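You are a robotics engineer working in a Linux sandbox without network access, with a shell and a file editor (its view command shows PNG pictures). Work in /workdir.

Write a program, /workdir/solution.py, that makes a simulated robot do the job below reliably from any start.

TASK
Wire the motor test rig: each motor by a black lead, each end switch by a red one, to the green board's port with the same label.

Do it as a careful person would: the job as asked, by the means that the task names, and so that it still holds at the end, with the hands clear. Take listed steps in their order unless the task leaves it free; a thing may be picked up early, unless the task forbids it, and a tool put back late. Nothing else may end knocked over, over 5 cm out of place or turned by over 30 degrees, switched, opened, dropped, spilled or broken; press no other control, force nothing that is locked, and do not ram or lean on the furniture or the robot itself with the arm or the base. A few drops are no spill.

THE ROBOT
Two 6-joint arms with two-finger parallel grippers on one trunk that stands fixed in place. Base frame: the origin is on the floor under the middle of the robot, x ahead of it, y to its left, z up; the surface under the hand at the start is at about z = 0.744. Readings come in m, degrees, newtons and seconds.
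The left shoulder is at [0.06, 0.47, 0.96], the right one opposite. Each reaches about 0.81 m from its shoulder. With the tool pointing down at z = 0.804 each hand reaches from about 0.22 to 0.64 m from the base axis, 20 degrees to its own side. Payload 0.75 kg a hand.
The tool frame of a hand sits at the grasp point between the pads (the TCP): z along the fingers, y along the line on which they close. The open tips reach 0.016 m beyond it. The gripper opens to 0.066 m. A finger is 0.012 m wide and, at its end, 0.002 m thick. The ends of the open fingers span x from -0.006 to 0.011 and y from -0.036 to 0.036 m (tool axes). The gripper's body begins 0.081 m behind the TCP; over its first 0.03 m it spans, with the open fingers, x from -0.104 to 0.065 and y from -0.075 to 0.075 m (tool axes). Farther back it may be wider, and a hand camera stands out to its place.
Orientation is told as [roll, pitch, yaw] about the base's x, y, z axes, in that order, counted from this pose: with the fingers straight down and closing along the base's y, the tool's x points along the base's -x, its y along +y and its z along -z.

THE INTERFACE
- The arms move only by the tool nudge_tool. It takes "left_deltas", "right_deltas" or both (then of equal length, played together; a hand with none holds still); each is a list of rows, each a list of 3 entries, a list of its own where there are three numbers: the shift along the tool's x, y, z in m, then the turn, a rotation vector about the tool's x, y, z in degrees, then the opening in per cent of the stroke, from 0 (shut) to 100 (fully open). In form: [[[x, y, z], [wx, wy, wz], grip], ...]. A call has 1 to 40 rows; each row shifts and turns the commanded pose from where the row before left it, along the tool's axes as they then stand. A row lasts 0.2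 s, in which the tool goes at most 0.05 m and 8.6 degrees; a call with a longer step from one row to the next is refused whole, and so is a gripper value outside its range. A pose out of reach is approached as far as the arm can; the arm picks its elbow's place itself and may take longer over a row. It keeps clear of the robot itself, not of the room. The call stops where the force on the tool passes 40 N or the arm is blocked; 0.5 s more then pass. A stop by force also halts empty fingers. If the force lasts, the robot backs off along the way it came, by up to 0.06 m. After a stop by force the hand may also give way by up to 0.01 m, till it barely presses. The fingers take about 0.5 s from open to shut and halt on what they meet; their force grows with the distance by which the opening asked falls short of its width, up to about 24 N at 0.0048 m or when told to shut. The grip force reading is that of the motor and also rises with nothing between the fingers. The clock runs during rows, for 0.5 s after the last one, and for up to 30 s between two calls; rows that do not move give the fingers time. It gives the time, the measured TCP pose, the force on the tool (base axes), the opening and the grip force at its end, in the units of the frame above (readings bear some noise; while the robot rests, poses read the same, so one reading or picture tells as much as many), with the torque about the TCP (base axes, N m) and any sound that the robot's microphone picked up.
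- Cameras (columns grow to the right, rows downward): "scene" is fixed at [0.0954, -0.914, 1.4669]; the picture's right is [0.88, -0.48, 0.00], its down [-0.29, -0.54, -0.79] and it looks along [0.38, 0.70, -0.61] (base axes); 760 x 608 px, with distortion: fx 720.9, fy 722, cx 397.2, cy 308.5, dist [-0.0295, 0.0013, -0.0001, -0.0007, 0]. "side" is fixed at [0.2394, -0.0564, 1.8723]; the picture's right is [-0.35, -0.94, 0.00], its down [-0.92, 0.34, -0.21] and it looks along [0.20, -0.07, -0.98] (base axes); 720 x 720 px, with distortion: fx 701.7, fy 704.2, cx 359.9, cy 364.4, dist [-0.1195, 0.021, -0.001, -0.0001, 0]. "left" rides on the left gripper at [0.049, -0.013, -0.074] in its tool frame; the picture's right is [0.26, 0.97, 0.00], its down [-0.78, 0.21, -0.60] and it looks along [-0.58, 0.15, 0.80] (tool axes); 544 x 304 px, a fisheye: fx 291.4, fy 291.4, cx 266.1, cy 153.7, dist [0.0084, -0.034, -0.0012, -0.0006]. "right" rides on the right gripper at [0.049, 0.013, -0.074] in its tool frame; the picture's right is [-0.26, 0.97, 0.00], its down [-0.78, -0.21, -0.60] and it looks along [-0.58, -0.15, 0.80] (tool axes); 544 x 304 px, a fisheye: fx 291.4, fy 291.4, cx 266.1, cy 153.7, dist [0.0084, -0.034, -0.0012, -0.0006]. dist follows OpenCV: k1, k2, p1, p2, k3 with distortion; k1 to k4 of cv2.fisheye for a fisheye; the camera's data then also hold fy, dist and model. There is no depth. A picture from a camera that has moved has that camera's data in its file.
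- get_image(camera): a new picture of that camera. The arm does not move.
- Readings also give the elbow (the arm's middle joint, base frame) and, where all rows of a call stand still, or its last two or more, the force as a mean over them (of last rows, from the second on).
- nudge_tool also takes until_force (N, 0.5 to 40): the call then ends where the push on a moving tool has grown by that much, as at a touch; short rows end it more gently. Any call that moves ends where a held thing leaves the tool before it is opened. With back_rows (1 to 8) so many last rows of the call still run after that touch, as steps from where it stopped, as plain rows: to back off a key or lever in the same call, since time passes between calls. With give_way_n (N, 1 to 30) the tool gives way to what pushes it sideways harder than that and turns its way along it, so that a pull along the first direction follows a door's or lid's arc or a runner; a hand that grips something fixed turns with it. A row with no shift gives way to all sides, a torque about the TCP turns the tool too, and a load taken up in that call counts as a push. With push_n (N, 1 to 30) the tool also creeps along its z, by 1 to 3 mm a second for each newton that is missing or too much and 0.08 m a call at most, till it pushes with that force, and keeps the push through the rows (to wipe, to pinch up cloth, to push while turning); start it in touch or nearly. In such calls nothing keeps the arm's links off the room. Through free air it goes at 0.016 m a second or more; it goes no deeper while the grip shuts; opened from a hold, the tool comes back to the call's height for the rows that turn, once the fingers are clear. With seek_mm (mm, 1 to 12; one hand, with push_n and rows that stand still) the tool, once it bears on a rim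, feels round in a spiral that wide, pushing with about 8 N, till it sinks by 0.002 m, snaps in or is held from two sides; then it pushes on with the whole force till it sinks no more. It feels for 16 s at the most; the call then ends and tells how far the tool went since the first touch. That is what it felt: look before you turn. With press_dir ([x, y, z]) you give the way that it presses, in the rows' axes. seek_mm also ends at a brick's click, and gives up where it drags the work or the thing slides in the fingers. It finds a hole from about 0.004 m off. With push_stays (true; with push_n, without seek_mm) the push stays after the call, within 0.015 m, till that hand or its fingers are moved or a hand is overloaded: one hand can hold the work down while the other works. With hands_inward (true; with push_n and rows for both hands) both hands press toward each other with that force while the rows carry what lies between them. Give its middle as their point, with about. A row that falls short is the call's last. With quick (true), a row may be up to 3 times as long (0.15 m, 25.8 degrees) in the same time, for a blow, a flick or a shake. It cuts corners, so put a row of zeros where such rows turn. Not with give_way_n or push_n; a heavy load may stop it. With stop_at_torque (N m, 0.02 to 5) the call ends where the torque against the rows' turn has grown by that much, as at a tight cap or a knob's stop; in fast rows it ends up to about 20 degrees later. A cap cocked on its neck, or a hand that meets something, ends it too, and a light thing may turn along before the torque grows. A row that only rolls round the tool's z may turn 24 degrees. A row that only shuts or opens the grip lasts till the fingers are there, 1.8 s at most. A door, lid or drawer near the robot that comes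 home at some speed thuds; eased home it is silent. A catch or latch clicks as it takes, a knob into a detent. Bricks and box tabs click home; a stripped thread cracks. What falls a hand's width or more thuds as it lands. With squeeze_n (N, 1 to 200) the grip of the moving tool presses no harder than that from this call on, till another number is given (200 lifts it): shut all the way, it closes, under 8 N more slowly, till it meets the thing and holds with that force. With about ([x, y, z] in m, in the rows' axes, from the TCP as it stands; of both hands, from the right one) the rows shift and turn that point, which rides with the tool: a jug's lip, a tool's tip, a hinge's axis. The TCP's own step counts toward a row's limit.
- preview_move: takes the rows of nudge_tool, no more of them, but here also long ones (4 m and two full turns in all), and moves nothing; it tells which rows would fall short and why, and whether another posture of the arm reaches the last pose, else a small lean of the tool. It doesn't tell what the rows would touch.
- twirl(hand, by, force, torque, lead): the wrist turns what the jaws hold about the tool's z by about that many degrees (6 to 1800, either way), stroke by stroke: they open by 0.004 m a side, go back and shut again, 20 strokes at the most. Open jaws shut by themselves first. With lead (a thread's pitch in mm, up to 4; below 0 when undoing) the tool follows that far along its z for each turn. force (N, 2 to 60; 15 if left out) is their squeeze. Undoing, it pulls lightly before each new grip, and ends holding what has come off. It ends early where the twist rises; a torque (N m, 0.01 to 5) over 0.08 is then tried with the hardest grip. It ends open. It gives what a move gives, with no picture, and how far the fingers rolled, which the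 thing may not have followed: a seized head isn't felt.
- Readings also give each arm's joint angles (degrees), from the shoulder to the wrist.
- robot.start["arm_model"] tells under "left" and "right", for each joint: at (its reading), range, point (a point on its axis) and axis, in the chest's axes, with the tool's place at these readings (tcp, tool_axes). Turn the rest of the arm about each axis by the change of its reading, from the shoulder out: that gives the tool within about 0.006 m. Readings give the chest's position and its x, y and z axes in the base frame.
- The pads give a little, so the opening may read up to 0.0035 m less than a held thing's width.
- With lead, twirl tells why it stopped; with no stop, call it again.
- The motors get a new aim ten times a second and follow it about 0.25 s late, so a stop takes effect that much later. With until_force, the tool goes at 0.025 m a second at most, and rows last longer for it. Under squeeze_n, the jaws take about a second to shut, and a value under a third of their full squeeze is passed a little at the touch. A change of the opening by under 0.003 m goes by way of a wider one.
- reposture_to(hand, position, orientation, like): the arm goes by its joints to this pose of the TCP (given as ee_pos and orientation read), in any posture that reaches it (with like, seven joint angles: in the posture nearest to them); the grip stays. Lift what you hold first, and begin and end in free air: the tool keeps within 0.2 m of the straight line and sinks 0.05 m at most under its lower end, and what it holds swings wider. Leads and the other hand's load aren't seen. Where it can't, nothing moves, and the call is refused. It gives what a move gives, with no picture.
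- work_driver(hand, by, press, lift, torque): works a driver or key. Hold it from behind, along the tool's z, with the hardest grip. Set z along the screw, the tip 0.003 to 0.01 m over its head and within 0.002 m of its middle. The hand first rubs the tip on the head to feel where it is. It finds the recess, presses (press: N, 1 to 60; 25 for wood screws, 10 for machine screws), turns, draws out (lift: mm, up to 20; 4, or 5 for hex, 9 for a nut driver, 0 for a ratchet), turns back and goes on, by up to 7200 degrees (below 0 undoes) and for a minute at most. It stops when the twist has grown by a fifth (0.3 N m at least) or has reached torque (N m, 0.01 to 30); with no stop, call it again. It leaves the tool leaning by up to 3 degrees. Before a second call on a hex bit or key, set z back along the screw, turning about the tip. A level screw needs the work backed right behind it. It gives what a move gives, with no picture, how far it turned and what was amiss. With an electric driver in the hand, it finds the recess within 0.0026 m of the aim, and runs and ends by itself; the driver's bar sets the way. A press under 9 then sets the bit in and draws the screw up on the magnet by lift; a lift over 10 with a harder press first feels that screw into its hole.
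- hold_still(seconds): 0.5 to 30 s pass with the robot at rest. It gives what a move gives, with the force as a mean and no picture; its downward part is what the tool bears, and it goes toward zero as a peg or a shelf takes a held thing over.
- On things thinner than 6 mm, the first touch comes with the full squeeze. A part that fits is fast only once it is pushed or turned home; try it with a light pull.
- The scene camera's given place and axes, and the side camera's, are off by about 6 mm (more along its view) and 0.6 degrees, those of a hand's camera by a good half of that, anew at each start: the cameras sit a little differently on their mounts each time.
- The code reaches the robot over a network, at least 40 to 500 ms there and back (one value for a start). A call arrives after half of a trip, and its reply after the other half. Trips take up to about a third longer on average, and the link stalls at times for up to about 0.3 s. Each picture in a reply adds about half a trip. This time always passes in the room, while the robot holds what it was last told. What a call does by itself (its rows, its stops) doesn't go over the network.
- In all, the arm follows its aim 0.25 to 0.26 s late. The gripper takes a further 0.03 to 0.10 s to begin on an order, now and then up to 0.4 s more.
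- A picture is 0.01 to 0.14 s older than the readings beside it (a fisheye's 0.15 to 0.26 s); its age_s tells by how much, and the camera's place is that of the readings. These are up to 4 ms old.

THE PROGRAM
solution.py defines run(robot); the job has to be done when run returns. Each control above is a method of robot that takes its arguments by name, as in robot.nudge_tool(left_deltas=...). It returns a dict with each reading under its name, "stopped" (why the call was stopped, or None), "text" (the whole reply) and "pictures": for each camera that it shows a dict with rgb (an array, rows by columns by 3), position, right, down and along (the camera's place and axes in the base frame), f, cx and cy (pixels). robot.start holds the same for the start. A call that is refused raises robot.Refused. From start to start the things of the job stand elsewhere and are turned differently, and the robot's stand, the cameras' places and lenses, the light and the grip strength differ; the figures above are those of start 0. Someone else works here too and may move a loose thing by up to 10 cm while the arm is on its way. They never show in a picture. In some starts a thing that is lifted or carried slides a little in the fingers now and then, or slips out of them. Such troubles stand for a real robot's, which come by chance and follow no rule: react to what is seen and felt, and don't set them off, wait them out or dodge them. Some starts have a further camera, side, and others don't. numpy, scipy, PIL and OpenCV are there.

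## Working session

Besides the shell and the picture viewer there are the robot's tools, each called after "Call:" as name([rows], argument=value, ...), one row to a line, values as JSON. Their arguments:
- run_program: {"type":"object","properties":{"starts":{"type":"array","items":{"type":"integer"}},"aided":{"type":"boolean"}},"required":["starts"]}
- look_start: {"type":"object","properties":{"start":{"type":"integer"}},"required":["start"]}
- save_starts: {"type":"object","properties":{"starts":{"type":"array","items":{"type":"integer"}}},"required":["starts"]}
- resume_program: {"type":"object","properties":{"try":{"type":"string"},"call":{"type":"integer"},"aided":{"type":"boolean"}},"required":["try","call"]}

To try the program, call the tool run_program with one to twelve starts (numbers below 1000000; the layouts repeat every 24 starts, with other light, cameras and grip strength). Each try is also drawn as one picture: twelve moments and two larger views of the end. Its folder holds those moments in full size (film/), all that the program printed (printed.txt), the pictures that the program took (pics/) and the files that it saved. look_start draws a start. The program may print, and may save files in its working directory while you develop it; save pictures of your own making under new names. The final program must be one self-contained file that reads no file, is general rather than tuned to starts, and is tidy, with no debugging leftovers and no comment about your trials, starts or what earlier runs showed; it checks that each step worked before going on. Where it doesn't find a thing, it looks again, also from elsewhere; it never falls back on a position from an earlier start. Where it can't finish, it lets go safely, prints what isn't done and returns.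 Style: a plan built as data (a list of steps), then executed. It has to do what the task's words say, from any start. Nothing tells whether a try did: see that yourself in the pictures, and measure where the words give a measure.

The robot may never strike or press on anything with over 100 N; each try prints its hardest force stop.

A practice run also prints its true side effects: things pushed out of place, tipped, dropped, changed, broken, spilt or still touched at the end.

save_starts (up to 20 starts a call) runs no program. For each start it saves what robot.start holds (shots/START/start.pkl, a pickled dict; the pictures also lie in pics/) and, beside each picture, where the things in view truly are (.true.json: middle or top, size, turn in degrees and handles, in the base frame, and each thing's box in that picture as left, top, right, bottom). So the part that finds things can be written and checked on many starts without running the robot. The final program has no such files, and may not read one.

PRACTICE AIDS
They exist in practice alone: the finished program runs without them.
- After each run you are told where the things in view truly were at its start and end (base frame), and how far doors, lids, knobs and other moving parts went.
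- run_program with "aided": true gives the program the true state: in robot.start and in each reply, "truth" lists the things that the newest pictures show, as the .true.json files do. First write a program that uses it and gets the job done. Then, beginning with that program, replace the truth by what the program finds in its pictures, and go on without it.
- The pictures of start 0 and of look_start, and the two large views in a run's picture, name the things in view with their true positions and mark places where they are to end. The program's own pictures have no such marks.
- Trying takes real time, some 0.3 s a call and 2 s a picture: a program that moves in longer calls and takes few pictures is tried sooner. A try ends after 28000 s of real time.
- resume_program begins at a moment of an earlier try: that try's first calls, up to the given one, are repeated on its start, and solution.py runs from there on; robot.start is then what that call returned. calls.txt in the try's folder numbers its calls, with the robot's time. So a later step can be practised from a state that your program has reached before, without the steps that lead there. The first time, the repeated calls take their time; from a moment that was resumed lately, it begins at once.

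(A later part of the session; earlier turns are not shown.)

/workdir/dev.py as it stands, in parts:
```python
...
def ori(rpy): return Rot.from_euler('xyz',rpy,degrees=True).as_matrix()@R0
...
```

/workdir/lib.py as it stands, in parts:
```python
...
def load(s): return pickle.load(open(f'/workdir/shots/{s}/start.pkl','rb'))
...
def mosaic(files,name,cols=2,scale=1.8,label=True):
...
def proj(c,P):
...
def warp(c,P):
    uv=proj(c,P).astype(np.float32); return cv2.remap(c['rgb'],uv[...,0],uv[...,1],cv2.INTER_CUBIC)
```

Call:
run_program(starts=[0], aided=true)

```text
start 0: the program ran to its end; ended at 147 s after 112 calls; force stops 0; side effects: none; picture: runs/004_start0/film.png
truly, at the start (base frame, m): motor lead middle [0.453, 0.029, 0.744]; motor plug middle [0.409, 0.202, 0.746], turned 13.0 degrees; motor plug middle [0.492, -0.145, 0.745], turned 10.0 degrees; motor lead middle [0.462, -0.369, 0.743]; motor plug middle [0.451, -0.191, 0.745], turned 3.0 degrees; motor plug middle [0.473, -0.547, 0.745], turned 3.0 degrees; motor lead middle [0.59, -0.06, 0.743]; motor plug middle [0.584, 0.118, 0.745], turned 2.0 degrees; motor plug middle [0.597, -0.239, 0.745], turned 2.0 degrees; motor lead middle [0.541, -0.415, 0.744]; motor plug middle [0.535, -0.236, 0.746], turned 2.0 degrees; motor plug middle [0.542, -0.593, 0.745], turned 1.0 degrees; switch lead middle [0.441, 0.094, 0.743]; switch plug middle [0.45, 0.256, 0.745], turned -1.0 degrees; switch plug middle [0.441, -0.068, 0.745], turned 3.0 degrees; switch lead middle [0.548, -0.298, 0.743]
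truly, at the end (base frame, m): motor lead middle [0.453, 0.029, 0.744]; motor plug middle [0.409, 0.202, 0.746], turned 13.0 degrees; motor plug middle [0.492, -0.145, 0.745], turned 10.0 degrees; motor lead middle [0.462, -0.369, 0.743]; motor plug middle [0.451, -0.191, 0.745], turned 3.0 degrees; motor plug middle [0.473, -0.547, 0.745], turned 3.0 degrees; motor lead middle [0.59, -0.06, 0.743]; motor plug middle [0.584, 0.118, 0.745], turned 2.0 degrees; motor plug middle [0.597, -0.239, 0.745], turned 2.0 degrees; motor lead middle [0.541, -0.415, 0.744]; motor plug middle [0.535, -0.236, 0.746], turned 2.0 degrees; motor plug middle [0.542, -0.593, 0.745], turned 1.0 degrees; switch lead middle [0.441, 0.094, 0.743]; switch plug middle [0.45, 0.256, 0.745], turned -1.0 degrees; switch plug middle [0.441, -0.068, 0.745], turned 3.0 degrees; switch lead middle [0.548, -0.298, 0.743]
3 0.1 t 122.2 None 0.9 
new l cmd [ 0.2998 -0.0024  0.853 ] -> [0.3039, -0.0003, 0.8527] [0.1, -20.1, 0.1] F [0.0, 0.2, 0.2] op 0.0663 0.1 t 123.1 None 0.8 
 corr l cmd [ 2.979e-01 -1.000e-04  8.503e-01] -> [0.3018, 0.0, 0.8494] [0.0, -20.1, 0.0] F [1.2, -2.2, -0.4] op 0.0663 0.0 t 124.0 None 1.3 
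 corr l cmd [0.2981 0.0019 0.8509] -> [0.3009, 0.0028, 0.8464] [0.4, -19.9, -0.2] F [1.7, -3.3, -0.4] op 0.0663 0.0 t 124.9 None 0.7 
 corr l cmd [0.2992 0.0011 0.8545] -> [0.3005, 0.0042, 0.8462] [0.9, -19.9, -0.2] F [-0.1, -0.2, -1.4] op 0.0663 0.0 t 125.7 None 0.7 
 corr l cmd [ 0.3007 -0.0011  0.8583] -> [0.3008, 0.0033, 0.8497] [1.0, -19.9, -0.1] F [0.2, 1.5, -2.8] op 0.0663 0.1 t 126.6 None 0.7 
new l cmd [ 0.2999 -0.0044  0.8486] -> [0.3021, -0.0012, 0.8514] [0.0, -20.1, 0.0] F [-1.0, 2.5, 0.1] op 0.0663 0.0 t 127.5 None 0.7 
 corr l cmd [ 0.2978 -0.0032  0.8372] -> [0.303, -0.0049, 0.8444] [-0.8, -20.4, 0.3] F [0.3, -0.4, 0.8] op 0.0663 0.1 t 128.3 None 0.6 
 corr l cmd [0.2948 0.0017 0.8328] -> [0.3002, 0.0006, 0.8348] [-0.3, -20.2, 0.1] F [1.2, -1.4, -0.1] op 0.0663 0.1 t 129.2 None 0.6 
 corr l cmd [0.2946 0.0011 0.838 ] -> [0.2986, 0.0018, 0.8345] [0.2, -20.1, 0.0] F [0.3, -1.5, 0.0] op 0.0663 0.0 t 130.1 None 0.7 
 corr l cmd [ 2.960e-01 -7.000e-04  8.435e-01] -> [0.2983, 0.0036, 0.836] [0.9, -19.9, 0.1] F [-0.7, 0.7, -1.8] op 0.0663 0.1 t 130.9 None 1.5 
 l cmd [0.3  0.05 0.9 ] -> [0.2981, 0.047, 0.8948] [0.1, -20.1, -0.1] F [1.3, -3.3, -0.1] op 0.0663 0.0 t 132.0 None 1.0 
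 l cmd [0.3  0.   0.85] -> [0.2996, 0.0041, 0.8523] [0.1, -20.0, -0.2] F [-1.3, 4.0, 0.9] op 0.0663 0.1 t 133.1 None 1.1 
rest l cmd [0.3  0.   0.85] -> [0.2999, 0.003, 0.8521] [0.1, -20.1, -0.2] F [-1.1, 2.5, 0.9] op 0.0663 0.0 t 135.0 None 1.1 
rest l cmd [0.3  0.   0.85] -> [0.2999, 0.0027, 0.8522] [0.0, -20.1, -0.2] F [-1.0, 3.1, 0.6] op 0.0663 0.1 t 136.8 None 1.2 
rest l cmd [0.3  0.   0.85] -> [0.2999, 0.0024, 0.8522] [0.0, -20.1, -0.2] F [-1.2, 3.9, 0.9] op 0.0663 0.0 t 138.7 None 1.2 
rest l cmd [0.3  0.   0.85] -> [0.3, 0.0021, 0.8522] [0.0, -20.1, -0.1] F [-0.7, 2.6, 0.7] op 0.0663 0.0 t 140.6 None 2.0 
 l cmd [0.3  0.05 0.9 ] -> [0.2997, 0.0477, 0.8953] [0.1, -20.1, -0.1] F [1.1, -3.8, -0.5] op 0.0663 0.1 t 141.7 None 0.9 
 l cmd [0.3  0.   0.85] -> [0.303, 0.0034, 0.8516] [0.1, -20.0, -0.2] F [-0.9, 3.9, 0.3] op 0.0663 0.1 t 142.8 None 0.8 
dither l cmd [0.3  0.   0.85] -> [0.3019, 0.0016, 0.8493] [0.2, -20.1, 0.0] F [0.0, -0.3, -0.1] op 0.0663 0.1 t 146.4 None 2.5
```

```bash
cd /workdir; cat >> dev.py <<'E'
SH={'left':np.array([0.06,0.47,0.96]),'right':np.array([0.06,-0.47,0.96])}
L1,L2,L3=0.30594,0.300,0.2
def Rz(a): c,s=np.cos(a),np.sin(a); return np.array([[c,-s,0],[s,c,0],[0,0,1]])
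def Ry(a): c,s=np.cos(a),np.sin(a); return np.array([[c,0,s],[0,1,0],[-s,0,c]])
def Rx(a): c,s=np.cos(a),np.sin(a); return np.array([[1,0,0],[0,c,-s],[0,s,c]])
TOOL=np.array([[0,0,1.],[0,1,0],[-1,0,0]])
def ik(h,p,R):
    w=p-L3*R[:,2]-SH[h]; az=np.arctan2(w[1],w[0]); d=np.linalg.norm(w); el=np.arcsin(w[2]/d)
    up=el+np.arccos(np.clip((L1**2+d*d-L2**2)/(2*L1*d),-1,1)); fo=el-np.arccos(np.clip((L2**2+d*d-L1**2)/(2*L2*d),-1,1))
    M=(Rz(az)@Ry(-fo)).T@R@TOOL.T
    return np.array([az,-up,up-fo,np.arctan2(M[1,0],-M[2,0]),np.arccos(np.clip(M[0,0],-1,1)),np.arctan2(M[0,1],M[0,2])])
def fk(h,q):
    A=Rz(q[0])@Ry(q[1]); B=A@Ry(q[2]); R=B@Rx(q[3])@Ry(q[4])@Rx(q[5])@TOOL
    return SH[h]+L1*A[:,0]+L2*B[:,0]+L3*R[:,2],R
E
python3 -c "
from dev import *
import re
np.set_printoptions(precision=2,suppress=True,linewidth=200)
L=pickle.load(open('runs/004_start0/log.pkl','rb'))
for e in L[::4]:
    h=e['cam'];r=e['r'];p,R=np.array(r[h+'_ee_pos']),ori(r[h+'_orientation']);q=ik(h,p,R)
    print(h,np.degrees(q),r[h+'_joint angles'],(fk(h,q)[0]-p)*1000, (camRT:=R.T@(e['pic']['position']-p))*1000)
P=[([0.30,-0.14,0.98],[0,0,0]),([0.28,-0.14,0.9],[0,0,0]),([0.27,-0.16,0.84],[0,0,0]),([0.29,-0.11,0.83],[0,-20,0]),([0.34,-0.18,0.82],[0,-20,0]),([0.30,-0.2,0.86],[0,0,60]),([0.33,-0.15,0.86],[0,0,-70]),([0.29,-0.28,0.86],[0,-20,0]),([0.27,-0.33,0.9],[0,0,0]),([0.29,-0.40,0.86],[0,-20,0]),([0.31,-0.40,0.87],[0,0,70]),([0.33,-0.33,0.88],[0,0,-70]),([0.36,-0.3,0.9],[0,0,170]),([0.36,-0.18,0.88],[0,0,170]),([0.36,-0.18,0.88],[0,0,60]),([0.45,-0.19,0.80],[0,0,-40]),([0.45,-0.19,0.78],[0,0,-90]),([0.46,-0.19,0.80],[0,25,-90]),([0.47,-0.17,0.78],[0,0,30]),([0.43,-0.16,0.79],[0,-30,10]),([0.43,-0.09,0.79],[0,-20,0])]
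qp=None
for (p,o),e in zip(P,L):
    h='right';r=e['r'];qc=ik(h,np.array(p),ori(o));qm=ik(h,np.array(r[h+'_ee_pos']),ori(r[h+'_orientation']))
    if qp is not None: print(np.degrees(qc-qp).round(),np.degrees(qm-qc), r[h+'_wrist_force'])
    qp=qc
"; python3 -c "
from lib import *
mosaic(sorted(glob.glob('runs/004_start0/pics/*.png'))[4:][:27],'a',4,0.9)"
```

```text
right [ 53.65 -68.41  79.72  -0.17  78.08  53.59] [53.7, 10.4, 0.0, 90.9, -0.2, 78.1, 53.5] [ 0. -0.  0.] [ 48.14  12.   -73.94]
right [ 54.14 -59.44 106.14 -28.81  35.02  76.76] [54.1, 19.4, 0.0, 117.3, -28.8, 35.0, 76.7] [0. 0. 0.] [ 47.93  11.84 -73.84]
right [ 34.19 -89.69 123.87   0.14  56.35  33.92] [34.2, -10.9, 0.0, 135.1, 0.2, 56.4, 33.8] [-0. -0.  0.] [ 48.01  11.51 -74.32]
right [ 28.56 -75.68 108.37   0.84  57.26 175.1 ] [28.5, 3.1, 0.0, 119.6, 0.9, 57.2, 175.0] [-0. -0. -0.] [ 48.46  13.91 -73.79]
right [ 28.76 -75.66 108.48   2.41  56.92 175.24] [28.8, 3.1, 0.0, 119.7, 2.4, 56.9, 175.2] [0. 0. 0.] [ 48.31  14.05 -73.9 ]
right [ 41.33 -58.59  83.79 -19.18  68.95 107.21] [41.3, 20.2, 0.0, 95.1, -19.2, 68.9, 107.1] [0. 0. 0.] [ 47.62  12.36 -73.62]
right [ 113.17 -147.41  134.75   -1.33  104.49  171.14] [113.1, -68.7, 0.0, 146.0, -1.3, 104.5, 171.0] [ 0.  0. -0.] [ 47.55  12.84 -73.79]
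left [-63.33 -52.33  71.37   0.09  70.69 -63.26] [63.3, 26.5, 0.0, 82.6, 0.0, 70.7, 63.1] [ 0.  0. -0.] [ 49.02 -12.25 -74.53]
left [ -56.95  -46.02   65.03   -0.04   70.71 -126.73] [56.9, 32.8, 0.0, 76.2, 0.1, 70.7, 126.7] [-0.  0. -0.] [ 48.16 -12.56 -74.29]
left [-32.55 -47.24  83.53  -0.74  52.76 -31.31] [32.5, 31.6, 0.0, 94.6, 0.8, 52.8, 31.3] [-0.  0. -0.] [ 48.8  -12.79 -74.32]
[  2.   3.  12.   0. -15.   2.] [-0.24 -0.43 -0.45 -0.18  0.41 -0.16] [0.2, 0.2, 0.5]
[ -0.   3.  10.   0. -12.  -0.] [ 0.2  -0.23 -0.54 -0.07  0.13  0.14] [0.0, -0.3, 0.7]
[ 10.   6.  -4. -27.  -7.  29.] [-0.11 -0.11  0.12 -0.34  0.37  0.53] [-1.6, -1.5, 0.3]
[-12.  -4.   9.  -2.  -9.  -8.] [ 0.25  0.71 -0.45  0.04  0.1   0.28] [0.5, 2.3, -1.9]
[ -6.  -6.  -3.  29.  18. -88.] [ 0.37  0.46  0.52  0.05 -0.15  0.24] [-0.7, 0.4, -1.6]
[  1.   9. -14.   0.   5. 131.] [-0.12 -0.39  0.48 -0.16 -0.13  0.07] [-1.4, -2.0, 0.1]
[ -0. -25.  39. -28. -24. -48.] [ 0.29  0.25 -0.39  0.39 -0.07  0.1 ] [0.3, 2.2, -0.7]
[-16.  -7.  -5.  28.  22. -38.] [ 0.5  -0.15  0.75  0.14 -0.07  0.23] [-0.1, 0.5, -1.5]
[-10.  -6.  19. -18. -30.   4.] [ 0.44 -0.55 -0.2   1.91  0.46 -1.48] [2.1, 1.0, -0.2]
[ -8.  12. -18.  18.  23. -92.] [-0.01 -0.39  0.49  0.66 -0.1   0.17] [-2.2, -0.9, -0.3]
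[ 12.   6. -10.   0.   4. 152.] [-0.32 -0.53  0.26  0.37  0.23 -0.44] [-1.9, -1.3, -0.8]
[   2.    5.  -10.    0.    6. -238.] [ -0.98  -2.19   4.15   0.84  -2.   315.56] [-1.5, -1.1, 0.9]
[ 14.  14. -16.   0.   2.  14.] [-14.9  -15.89  19.89   1.45  -4.21 301.41] [-0.2, -0.1, 1.5]
[  0.   0.   0.   0.   0. 110.] [-14.84 -15.88  19.88   1.94  -4.28 191.11] [1.3, 0.6, -0.1]
[ -8.  18. -14.   0.  -4.  92.] [ -6.57 -33.92  33.68   2.17  -0.02  99.65] [1.3, 1.9, 0.9]
[ 0.  2.  0.  0. -3. 50.] [ -6.92 -36.17  33.42   2.41   2.5   49.56] [-0.3, 1.0, -0.2]
[-10.  -5.  10.  34. -11. -33.] [ -1.05 -44.87  39.98 -23.73 -13.1   73.4 ] [1.8, 1.2, 0.2]
[ 10.  10. -19. -34.  16. -86.] [-11.23 -37.5   38.76   2.79  -1.24  46.4 ] [-2.2, -0.6, 0.4]
[ 11. -14.  32. -48. -35.  73.] [  0.68 -21.32   6.36  17.01  39.34  33.59] [-1.4, -2.5, 0.3]
[  4.  10. -24.  26.  21. -13.] [-10.23 -20.13  10.27   3.31  24.5   40.93] [-1.4, -1.1, -0.1]
```

View /workdir/v/a.png

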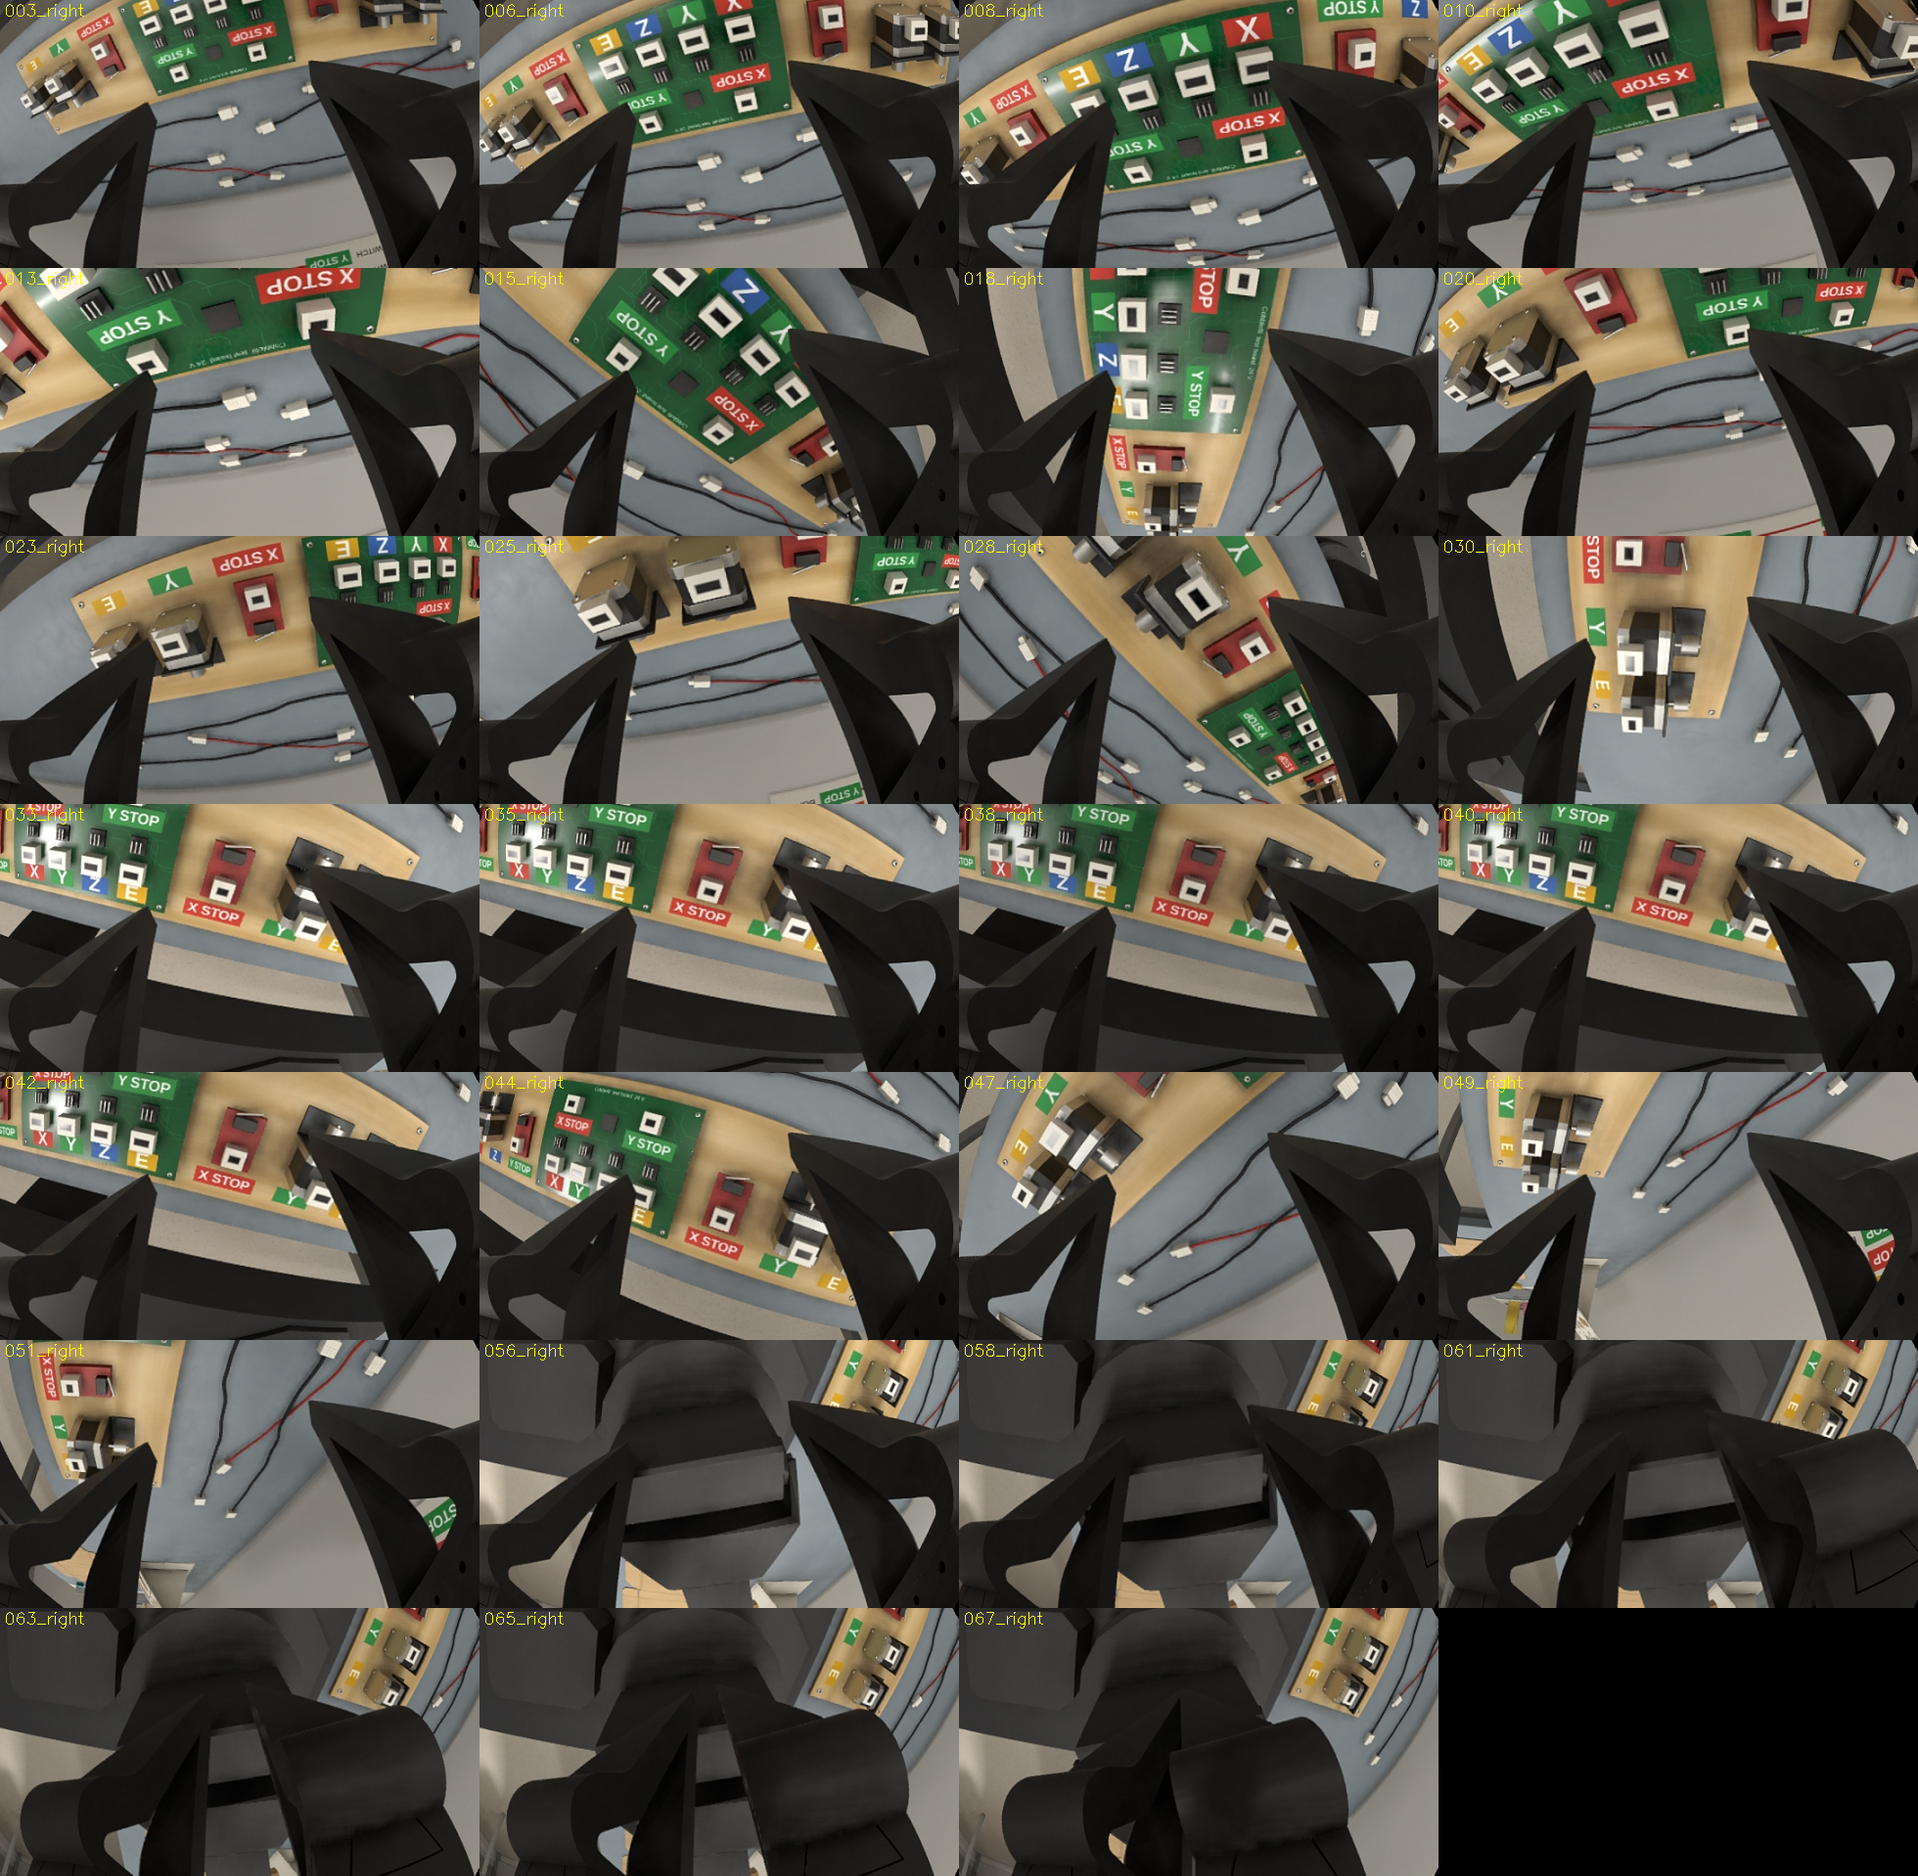

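```bash
cd /workdir; python3 -c "
from lib import *
L=pickle.load(open('runs/004_start0/log.pkl','rb'))
outs=[]
def grid(c,z,x0=0.42,x1=0.22,y0=0.2,y1=-0.5,res=0.0004):
    Y,X=np.meshgrid(np.arange(y0,y1,-res),np.arange(x0,x1,-res))
    im=warp(c,np.stack([X,Y,0*X+z],-1))
    for x in np.arange(x1+0.02,x0,0.02):
        v=int(round((x0-x)/res)); im[v,::6]=(255,255,0); cv2.putText(im,'%d'%round(x*1000),(0,v),0,0.4,(255,255,0))
    for y in np.arange(y1+0.02,y0,0.02):
        u=int(round((y0-y)/res)); im[::6,u]=(255,255,0); cv2.putText(im,'%d'%round(y*1000),(u-14,12),0,0.4,(255,255,0))
    return im
outs.append(grid(load(8)['pictures']['side'],0.75,0.42,0.22,0.34,-0.36))
outs.append(grid(L[1]['pic'],0.757))
outs.append(grid(L[8]['pic'],0.75))
mosaic(outs,'a',1,1)
"
```

```text
(no output)
```

View /workdir/v/a.png

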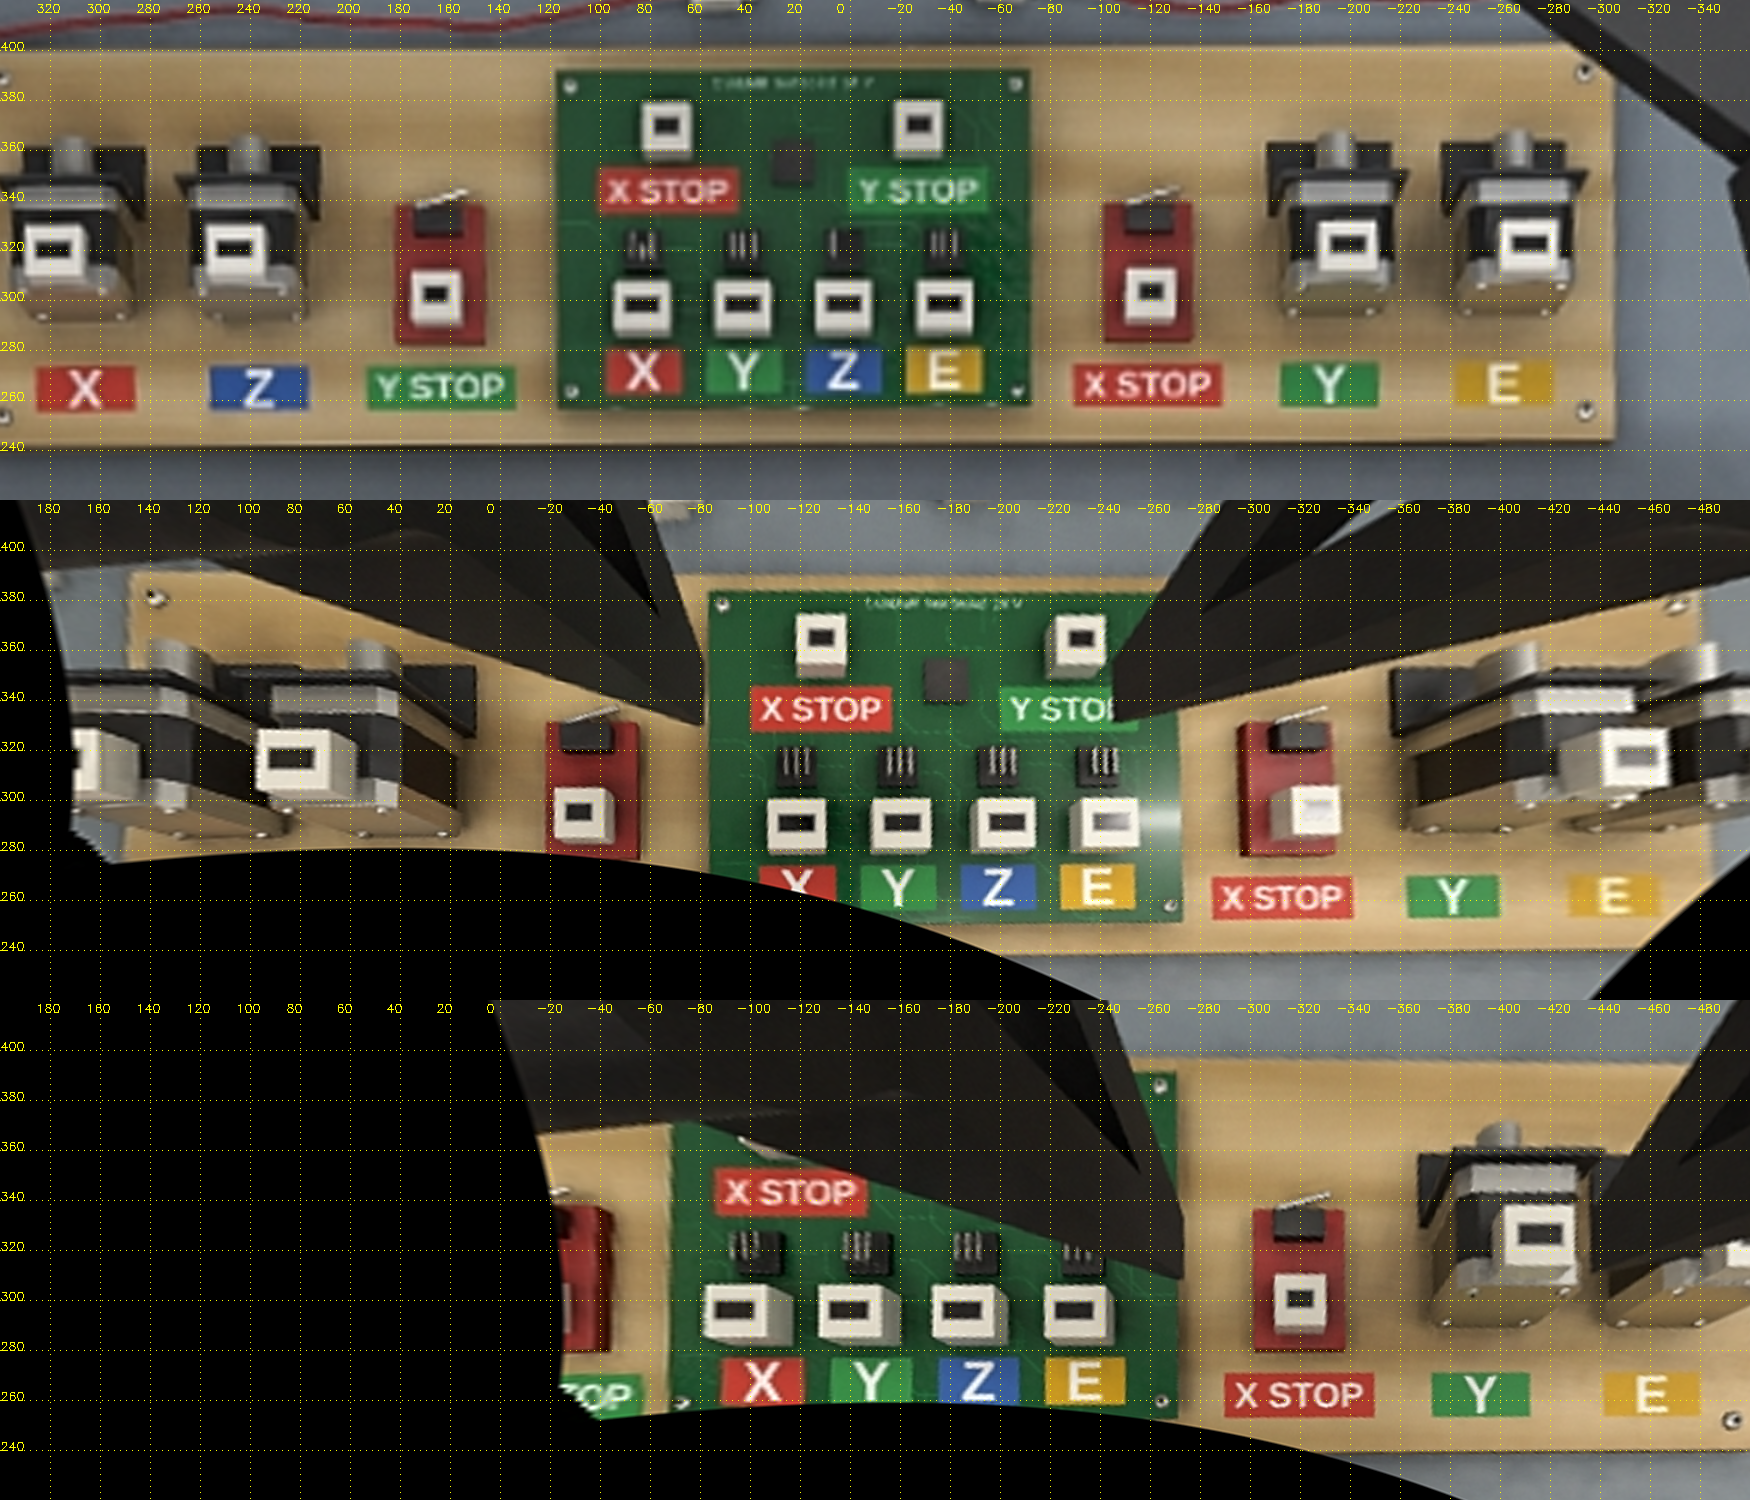

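```bash
cd /workdir; cat > vis0.py <<'E'
import numpy as np, cv2
from scipy.spatial.transform import Rotation as Rot
from lib import proj, camR
COL=dict(wood=(190,150,90),pcb=(35,90,45),white=(215,210,195),red=(180,50,40),green=(60,145,65),blue=(55,90,155),yellow=(200,150,40),table=(115,125,130),dark=(40,40,40),swred=(130,35,30),grey=(120,120,115))
def rect(x,y,z,a,b,inside,outside,step,sides='nflr'):
    """edge samples of a flat rectangle: point, outward direction, colour step"""
    d=np.subtract(COL[inside],COL[outside]); d=d/np.linalg.norm(d); out=[]
    for s,o,half,length in (('n',(-1,0),a/2,b),('f',(1,0),a/2,b),('l',(0,1),b/2,a),('r',(0,-1),b/2,a)):
        if s not in sides: continue
        n=max(2,int(round(length/step)))
        t=((np.arange(n)+.5)/n-.5)*length*(0.85 if length<0.03 else 0.98)
        for k in t: out.append((x+o[0]*half-o[1]*k,y+o[1]*half+o[0]*k,z,-o[1],o[0],0,o[0],o[1],0,*d))
    return np.array(out)
D0=dict(pl_a=160,pl_b=660,pl_z=9,pcb_x=0,pcb_a=134,pcb_b=190,pcb_z=16,near_x=-30,near_y=20,near_z=27,far_x=40,far_y=50,sw_x=-26,sw_y=142,sw_z=25,mo_x=-20,mo_y1=215,mo_y2=285,mo_z=63,
   so_a=17,so_bm=23,so_bs=19,sl_a=6,sl_bm=13,sl_bs=9,lb_x=-58,lb_a=17,lb_bm=40,lb_bs=60,pb_x=-53,pb_a=18,pb_bm=30,ps_x=19.5,pb_bs=56,sb_x=-13,sb_a=55,sb_b=36,sb_z=14,ch_x=30,ch_a=17,ch_z=18)
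def rig_model(D,n=None):
    g={k:v/1000 for k,v in D.items()}; globals().update(g); g0={k:v/1000 for k,v in D0.items()}
    E=[];B=[]
    def R(x,y,z,a,b,i,o,cnt,sides='nflr'):
        d=np.subtract(COL[i],COL[o]); d=d/np.linalg.norm(d)
        for s,oo,half,length,c in (('n',(-1,0),a/2,b,cnt[1]),('f',(1,0),a/2,b,cnt[1]),('l',(0,1),b/2,a,cnt[0]),('r',(0,-1),b/2,a,cnt[0])):
            if s not in sides: continue
            t=((np.arange(c)+.5)/c-.5)*length*0.9
            E.append(np.column_stack([x+oo[0]*half-oo[1]*t,y+oo[1]*half+oo[0]*t,np.tile([z,-oo[1],oo[0],0,oo[0],oo[1],0,*d],(c,1))]))
    R(0,0,pl_z,pl_a,pl_b,'wood','table',(16,70))
    R(pcb_x,0,pcb_z,pcb_a,pcb_b,'pcb','wood',(16,24))
    ports=[(near_x,k*near_y,near_z,1) for k in (3,1,-1,-3)]+[(far_x,s*far_y,near_z,0) for s in(1,-1)]+[(sw_x,s*sw_y,sw_z,0) for s in(1,-1)]+[(mo_x,s*y,mo_z,1) for s in(1,-1) for y in(mo_y1,mo_y2)]
    for x,y,z,m in ports:
        R(x,y,z,so_a,so_bm if m else so_bs,'white','grey',(5,6)); R(x,y,z,sl_a,sl_bm if m else sl_bs,'dark','white',(2,4))
        B.append((x,y,z-0.0003,so_a-0.001,(so_bm if m else so_bs)-0.001))
    for y,c in ((mo_y2,'red'),(mo_y1,'blue'),(sw_y,'green'),(-sw_y,'red'),(-mo_y1,'green'),(-mo_y2,'yellow')):
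        R(lb_x,y,pl_z,lb_a,lb_bs if abs(y)<0.17 else lb_bm,c,'wood',(4,8))
    for k,c in ((3,'red'),(1,'green'),(-1,'blue'),(-3,'yellow')): R(pb_x,k*near_y,pcb_z,pb_a,pb_bm,c,'pcb',(4,6))
    for k,c in ((1,'red'),(-1,'green')): R(ps_x,k*far_y,pcb_z,pb_a,pb_bs,c,'pcb',(4,10))
    for s in (1,-1):
        R(sb_x,s*sw_y,sb_z,sb_a,sb_b,'swred','wood',(10,6),'nlr')
        for y in (mo_y1,mo_y2): B.append((-0.008,s*y,0.052,0.046,0.043)); B.append((0.012,s*y,0.056,0.004,0.05))
    R(ch_x,0,ch_z,ch_a,ch_a,'dark','pcb',(4,4))
    B.append((pcb_x,0,pcb_z-0.0005,pcb_a-0.001,pcb_b-0.001))
    for k in (3,1,-1,-3): B.append((-0.007,k*near_y,0.025,0.015,0.015))
    return np.vstack(E),np.array(B)
def visible(P,eye,B):
    lo=np.column_stack([B[:,0]-B[:,3]/2,B[:,1]-B[:,4]/2,0*B[:,2]]);hi=np.column_stack([B[:,0]+B[:,3]/2,B[:,1]+B[:,4]/2,B[:,2]])
    d=(eye-P)[:,None]+1e-12; a=(lo-P[:,None])/d; b=(hi-P[:,None])/d
    t0=np.minimum(a,b).max(-1); t1=np.maximum(a,b).min(-1)
    return ~((t1>np.maximum(t0,0)).any(1))
def samp(img,uv): return cv2.remap(img,uv[...,0].astype(np.float32),uv[...,1].astype(np.float32),cv2.INTER_LINEAR,borderMode=cv2.BORDER_REPLICATE)
def match(img,c,P,T,O,Dc,K,thr=6):
    u=proj(c,P); t=proj(c,P+1e-4*T)-u; n=np.stack([-t[:,1],t[:,0]],1); n/=np.linalg.norm(n,axis=1,keepdims=True)
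    n*=np.sign(np.sum(n*(proj(c,P+1e-4*O)-u),1))[:,None]
    s=np.arange(-K-1.5,K+1.51,0.5); prof=(samp(img,u[:,None]+s[None,:,None]*n[:,None])*Dc[:,None]).sum(-1)
    g=prof[:,:-2]-prof[:,2:]; s=s[1:-1]
    pk=(g[:,1:-1]>=g[:,:-2])&(g[:,1:-1]>g[:,2:])
    sc=np.where(pk,np.sqrt(np.maximum(g[:,1:-1],0))*np.exp(-0.5*(s[1:-1]/K)**2),0); j=sc.argmax(1)+1; i=np.arange(len(P))
    a,b,cc=g[i,j-1],g[i,j],g[i,j+1]; off=s[j]+0.25*(a-cc)/np.minimum(a-2*b+cc,-1e-6)
    h,w=img.shape[:2]; ok=(sc.max(1)>0)&(b>thr)&(u[:,0]>3)&(u[:,0]<w-4)&(u[:,1]>3)&(u[:,1]<h-4)
    return u,n,np.where(ok,off,0),ok
def fit(c,model,R,t,pivot,sig,Ks=(12,12,8,8,5,3,2,2),mask=None):
    img=cv2.GaussianBlur(c['rgb'].astype(np.float32),(0,0),0.7); x=np.zeros(6); W=np.diag(1/np.array(sig)**2)
    for K in Ks:
        E=model((np.array(c['position'])-t)@R)
        P=E[:,:3]@R.T+t; fr=(P-c['position'])@np.array(c['along'])>0.3*np.linalg.norm(P-c['position'],axis=1); E=E[fr];P=P[fr]
        u,n,off,ok=match(img,c,P,E[:,3:6]@R.T,E[:,6:9]@R.T,E[:,9:],K)
        if mask is not None: ok&=samp(mask,u[:,None])[:,0]<0.01
        G=np.stack([np.sum((proj(c,P+1e-5*e)-u)*n,1)/1e-5 for e in np.eye(3)],1); J=np.hstack([G,np.cross(P-pivot,G)])
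        dx=np.zeros(6)
        for sc in (K,K/2,K/3,K/4,K/4):
            w=ok/(1+((off-J@dx)/sc)**2)**2/max(K/2,1)**2
            dx=np.linalg.solve(J.T@(J*w[:,None])+W,J.T@(w*off)-W@x)
        x+=dx; dR=Rot.from_rotvec(dx[3:]).as_matrix(); R=dR@R; t=dR@(t-pivot)+pivot+dx[:3]; pivot=pivot+dx[:3]
    res=off-J@dx
    return R,t,x,dict(u=u,n=n,off=off,ok=ok,res=res,E=E)
def draw(c,info,s=2):
    im=cv2.resize(c['rgb'],None,fx=s,fy=s,interpolation=cv2.INTER_CUBIC)
    for u,ok,r in zip(info['u'],info['ok'],info['res']):
        if np.all(np.abs(u)<2000): cv2.circle(im,tuple(np.round((u+.5)*s-.5).astype(int)),1,(0,255,255) if ok and abs(r)<1 else (255,0,255),-1)
    return im
E
cat > ba.py <<'E'
from lib import *
import vis0
from vis0 import *
from scipy.optimize import least_squares
from scipy import sparse
np.set_printoptions(precision=2,suppress=True,linewidth=200)
L=[e for e in pickle.load(open('runs/004_start0/log.pkl','rb')) if e['tag']=='']
L=L[:12]+L[16:21]+L[21:30]
D=dict(D0)
fm={}
for h in('left','right'):
    m=np.percentile([e['pic']['rgb'].max(-1) for e in L if e['cam']==h],85,axis=0)<65
    fm[h]=cv2.dilate(m.astype(np.float32),np.ones((9,9)))
poses=[(np.eye(3),np.array([0.315,-0.176,0.74])) for e in L]
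keys=[k for k in D if k not in('mo_y2','pl_z')]
for it in range(5):
    E,B=rig_model(D); E=np.column_stack([E[:,:12]]); idx=np.arange(len(E))
    obs=[]
    for i,e in enumerate(L):
        c=e['pic'];h=e['cam']
        R,t,x,info=fit(c,lambda eye:E[visible(E[:,:3],eye,B)],*poses[i],np.array(e['r'][h+'_ee_pos']),[.01]*3+[.05]*3,(16,16,12,12,8,8,5,3,2,2) if it<2 else (4,3,2,1.5),fm[h])
        poses[i]=(R,t); e['info']=info
        ok=info['ok']; ids=np.array([np.argmin(np.abs(E-r).sum(1)) for r in info['E'][ok]],int)
        obs.append((ids,info['u'][ok]+info['n'][ok]*info['off'][ok,None],info['n'][ok]))
    def res(v):
        DD=dict(D); DD.update(zip(keys,v[:len(keys)])); P=rig_model(DD)[0][:,:3]; out=[]
        for i,(e,(ids,u,n)) in enumerate(zip(L,obs)):
            x=v[len(keys)+6*i:][:6]; R,t=poses[i]
            out.append(np.sum((proj(e['pic'],P[ids]@(Rot.from_rotvec(x[3:]/300).as_matrix()@R).T+t+x[:3]/1000)-u)*n,1))
        return np.concatenate(out)
    v0=np.r_[[D[k] for k in keys],np.zeros(6*len(L))]
    S=sparse.lil_matrix((sum(len(o[0]) for o in obs),len(v0)));S[:,:len(keys)]=1;k=0
    for i,o in enumerate(obs): S[k:k+len(o[0]),len(keys)+6*i:len(keys)+6*i+6]=1;k+=len(o[0])
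    r=least_squares(res,v0,loss='cauchy',f_scale=0.5,jac_sparsity=S,max_nfev=15,x_scale='jac')
    D.update(zip(keys,r.x))
    for i in range(len(L)):
        x=r.x[len(keys)+6*i:][:6];R,t=poses[i];poses[i]=(Rot.from_rotvec(x[3:]/300).as_matrix()@R,t+x[:3]/1000)
    print(it,np.median(np.abs(r.fun)),len(r.fun))
print({k:round(float(v),2) for k,v in D.items()})
for e,(R,t) in zip(L,poses):
    p=np.array(e['r'][e['cam']+'_ee_pos']); info=e['info']
    print(e['cam'],'tcp in rig - read',((p-t)@R-p)*1000,'rot',np.degrees(Rot.from_matrix(R.T).as_rotvec()),info['ok'].sum(),np.median(np.abs(info['res'][info['ok']])).round(2))
mosaic([draw(L[i]['pic'],L[i]['info']) for i in (2,3,9,19)],'a',2,0.9)
pickle.dump((D,poses),open('ba.pkl','wb'))
E
time python3 ba.py
```

```text
0 0.18742918462804048 9195
1 0.1704869074739453 9414
2 0.16007166761732466 9420
3 0.15608337639105174 9424
4 0.15543819321323782 9426
{'pl_a': 158.83, 'pl_b': 658.62, 'pl_z': 9.0, 'pcb_x': -0.24, 'pcb_a': 135.0, 'pcb_b': 189.78, 'pcb_z': 16.78, 'near_x': -30.17, 'near_y': 19.99, 'near_z': 27.58, 'far_x': 40.95, 'far_y': 50.02, 'sw_x': -25.14, 'sw_y': 141.98, 'sw_z': 25.85, 'mo_x': -19.24, 'mo_y1': 215.04, 'mo_y2': 285.0, 'mo_z': 61.84, 'so_a': 18.94, 'so_bm': 21.97, 'so_bs': 18.99, 'sl_a': 6.51, 'sl_bm': 13.74, 'sl_bs': 9.56, 'lb_x': -57.05, 'lb_a': 17.95, 'lb_bm': 39.82, 'lb_bs': 59.84, 'pb_x': -53.07, 'pb_a': 18.22, 'pb_bm': 30.15, 'ps_x': 19.05, 'pb_bs': 56.23, 'sb_x': -13.09, 'sb_a': 55.09, 'sb_b': 38.06, 'sb_z': 11.02, 'ch_x': 30.03, 'ch_a': 19.42, 'ch_z': 17.4}
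right tcp in rig - read [-322.55  182.7  -741.74] rot [-1.37 -1.79 -1.02] 577 0.1
right tcp in rig - read [-322.06  182.08 -741.86] rot [-1.27 -1.74 -0.57] 712 0.14
right tcp in rig - read [-321.76  181.75 -742.06] rot [-1.16 -1.47 -0.24] 604 0.18
right tcp in rig - read [-322.03  183.27 -740.24] rot [-0.58 -1.57 -0.04] 447 0.28
right tcp in rig - read [-322.56  184.04 -739.67] rot [-0.46 -1.24  0.15] 226 0.21
right tcp in rig - read [-324.68  182.52 -741.62] rot [-1.43 -1.05 -0.23] 421 0.12
right tcp in rig - read [-321.72  178.97 -741.45] rot [-1.39 -1.67 -0.33] 528 0.21
right tcp in rig - read [-322.24  183.91 -739.24] rot [-0.53 -1.24  0.09] 387 0.18
right tcp in rig - read [-322.27  181.56 -741.12] rot [-1.5  -1.24 -0.49] 472 0.16
right tcp in rig - read [-323.32  183.36 -739.51] rot [-0.67 -0.6   0.07] 259 0.19
right tcp in rig - read [-326.21  182.06 -740.11] rot [-1.55 -0.12 -0.18] 514 0.14
right tcp in rig - read [-322.71  178.64 -740.67] rot [-1.55 -1.05 -0.25] 210 0.12
right tcp in rig - read [-324.86  178.05 -740.6 ] rot [-1.91 -0.98 -0.13] 473 0.19
right tcp in rig - read [-327.    179.34 -742.05] rot [-1.18 -0.26 -0.26] 664 0.15
right tcp in rig - read [-322.98  180.37 -740.19] rot [-1.42 -0.78 -0.34] 161 0.1
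right tcp in rig - read [-320.53  182.65 -736.45] rot [-0.74 -2.2   0.08] 154 0.13
right tcp in rig - read [-320.3   180.99 -737.57] rot [-1.15 -1.84 -0.44] 197 0.12
left tcp in rig - read [-325.03  179.22 -746.42] rot [-1.22 -0.41  3.51] 274 0.1
left tcp in rig - read [-323.97  179.33 -746.28] rot [-1.17 -0.1   3.7 ] 381 0.15
left tcp in rig - read [-323.    180.21 -745.81] rot [-2.03  0.1   3.3 ] 262 0.21
left tcp in rig - read [-322.8   180.28 -745.25] rot [-2.11 -0.02  3.44] 117 0.15
left tcp in rig - read [-323.46  174.07 -745.76] rot [-1.27 -0.2   3.9 ] 490 0.16
left tcp in rig - read [-303.89  183.92 -751.43] rot [-2.37  8.87  4.26] 73 0.45
left tcp in rig - read [-323.32  175.25 -745.56] rot [-1.19 -0.07  3.76] 265 0.11
left tcp in rig - read [-329.93  174.2  -745.82] rot [-0.99  0.1   3.67] 358 0.16
left tcp in rig - read [-323.18  175.48 -745.36] rot [-1.21 -0.16  3.73] 200 0.1
real	1m12.157s
user	1m11.469s
sys	0m0.624s
```

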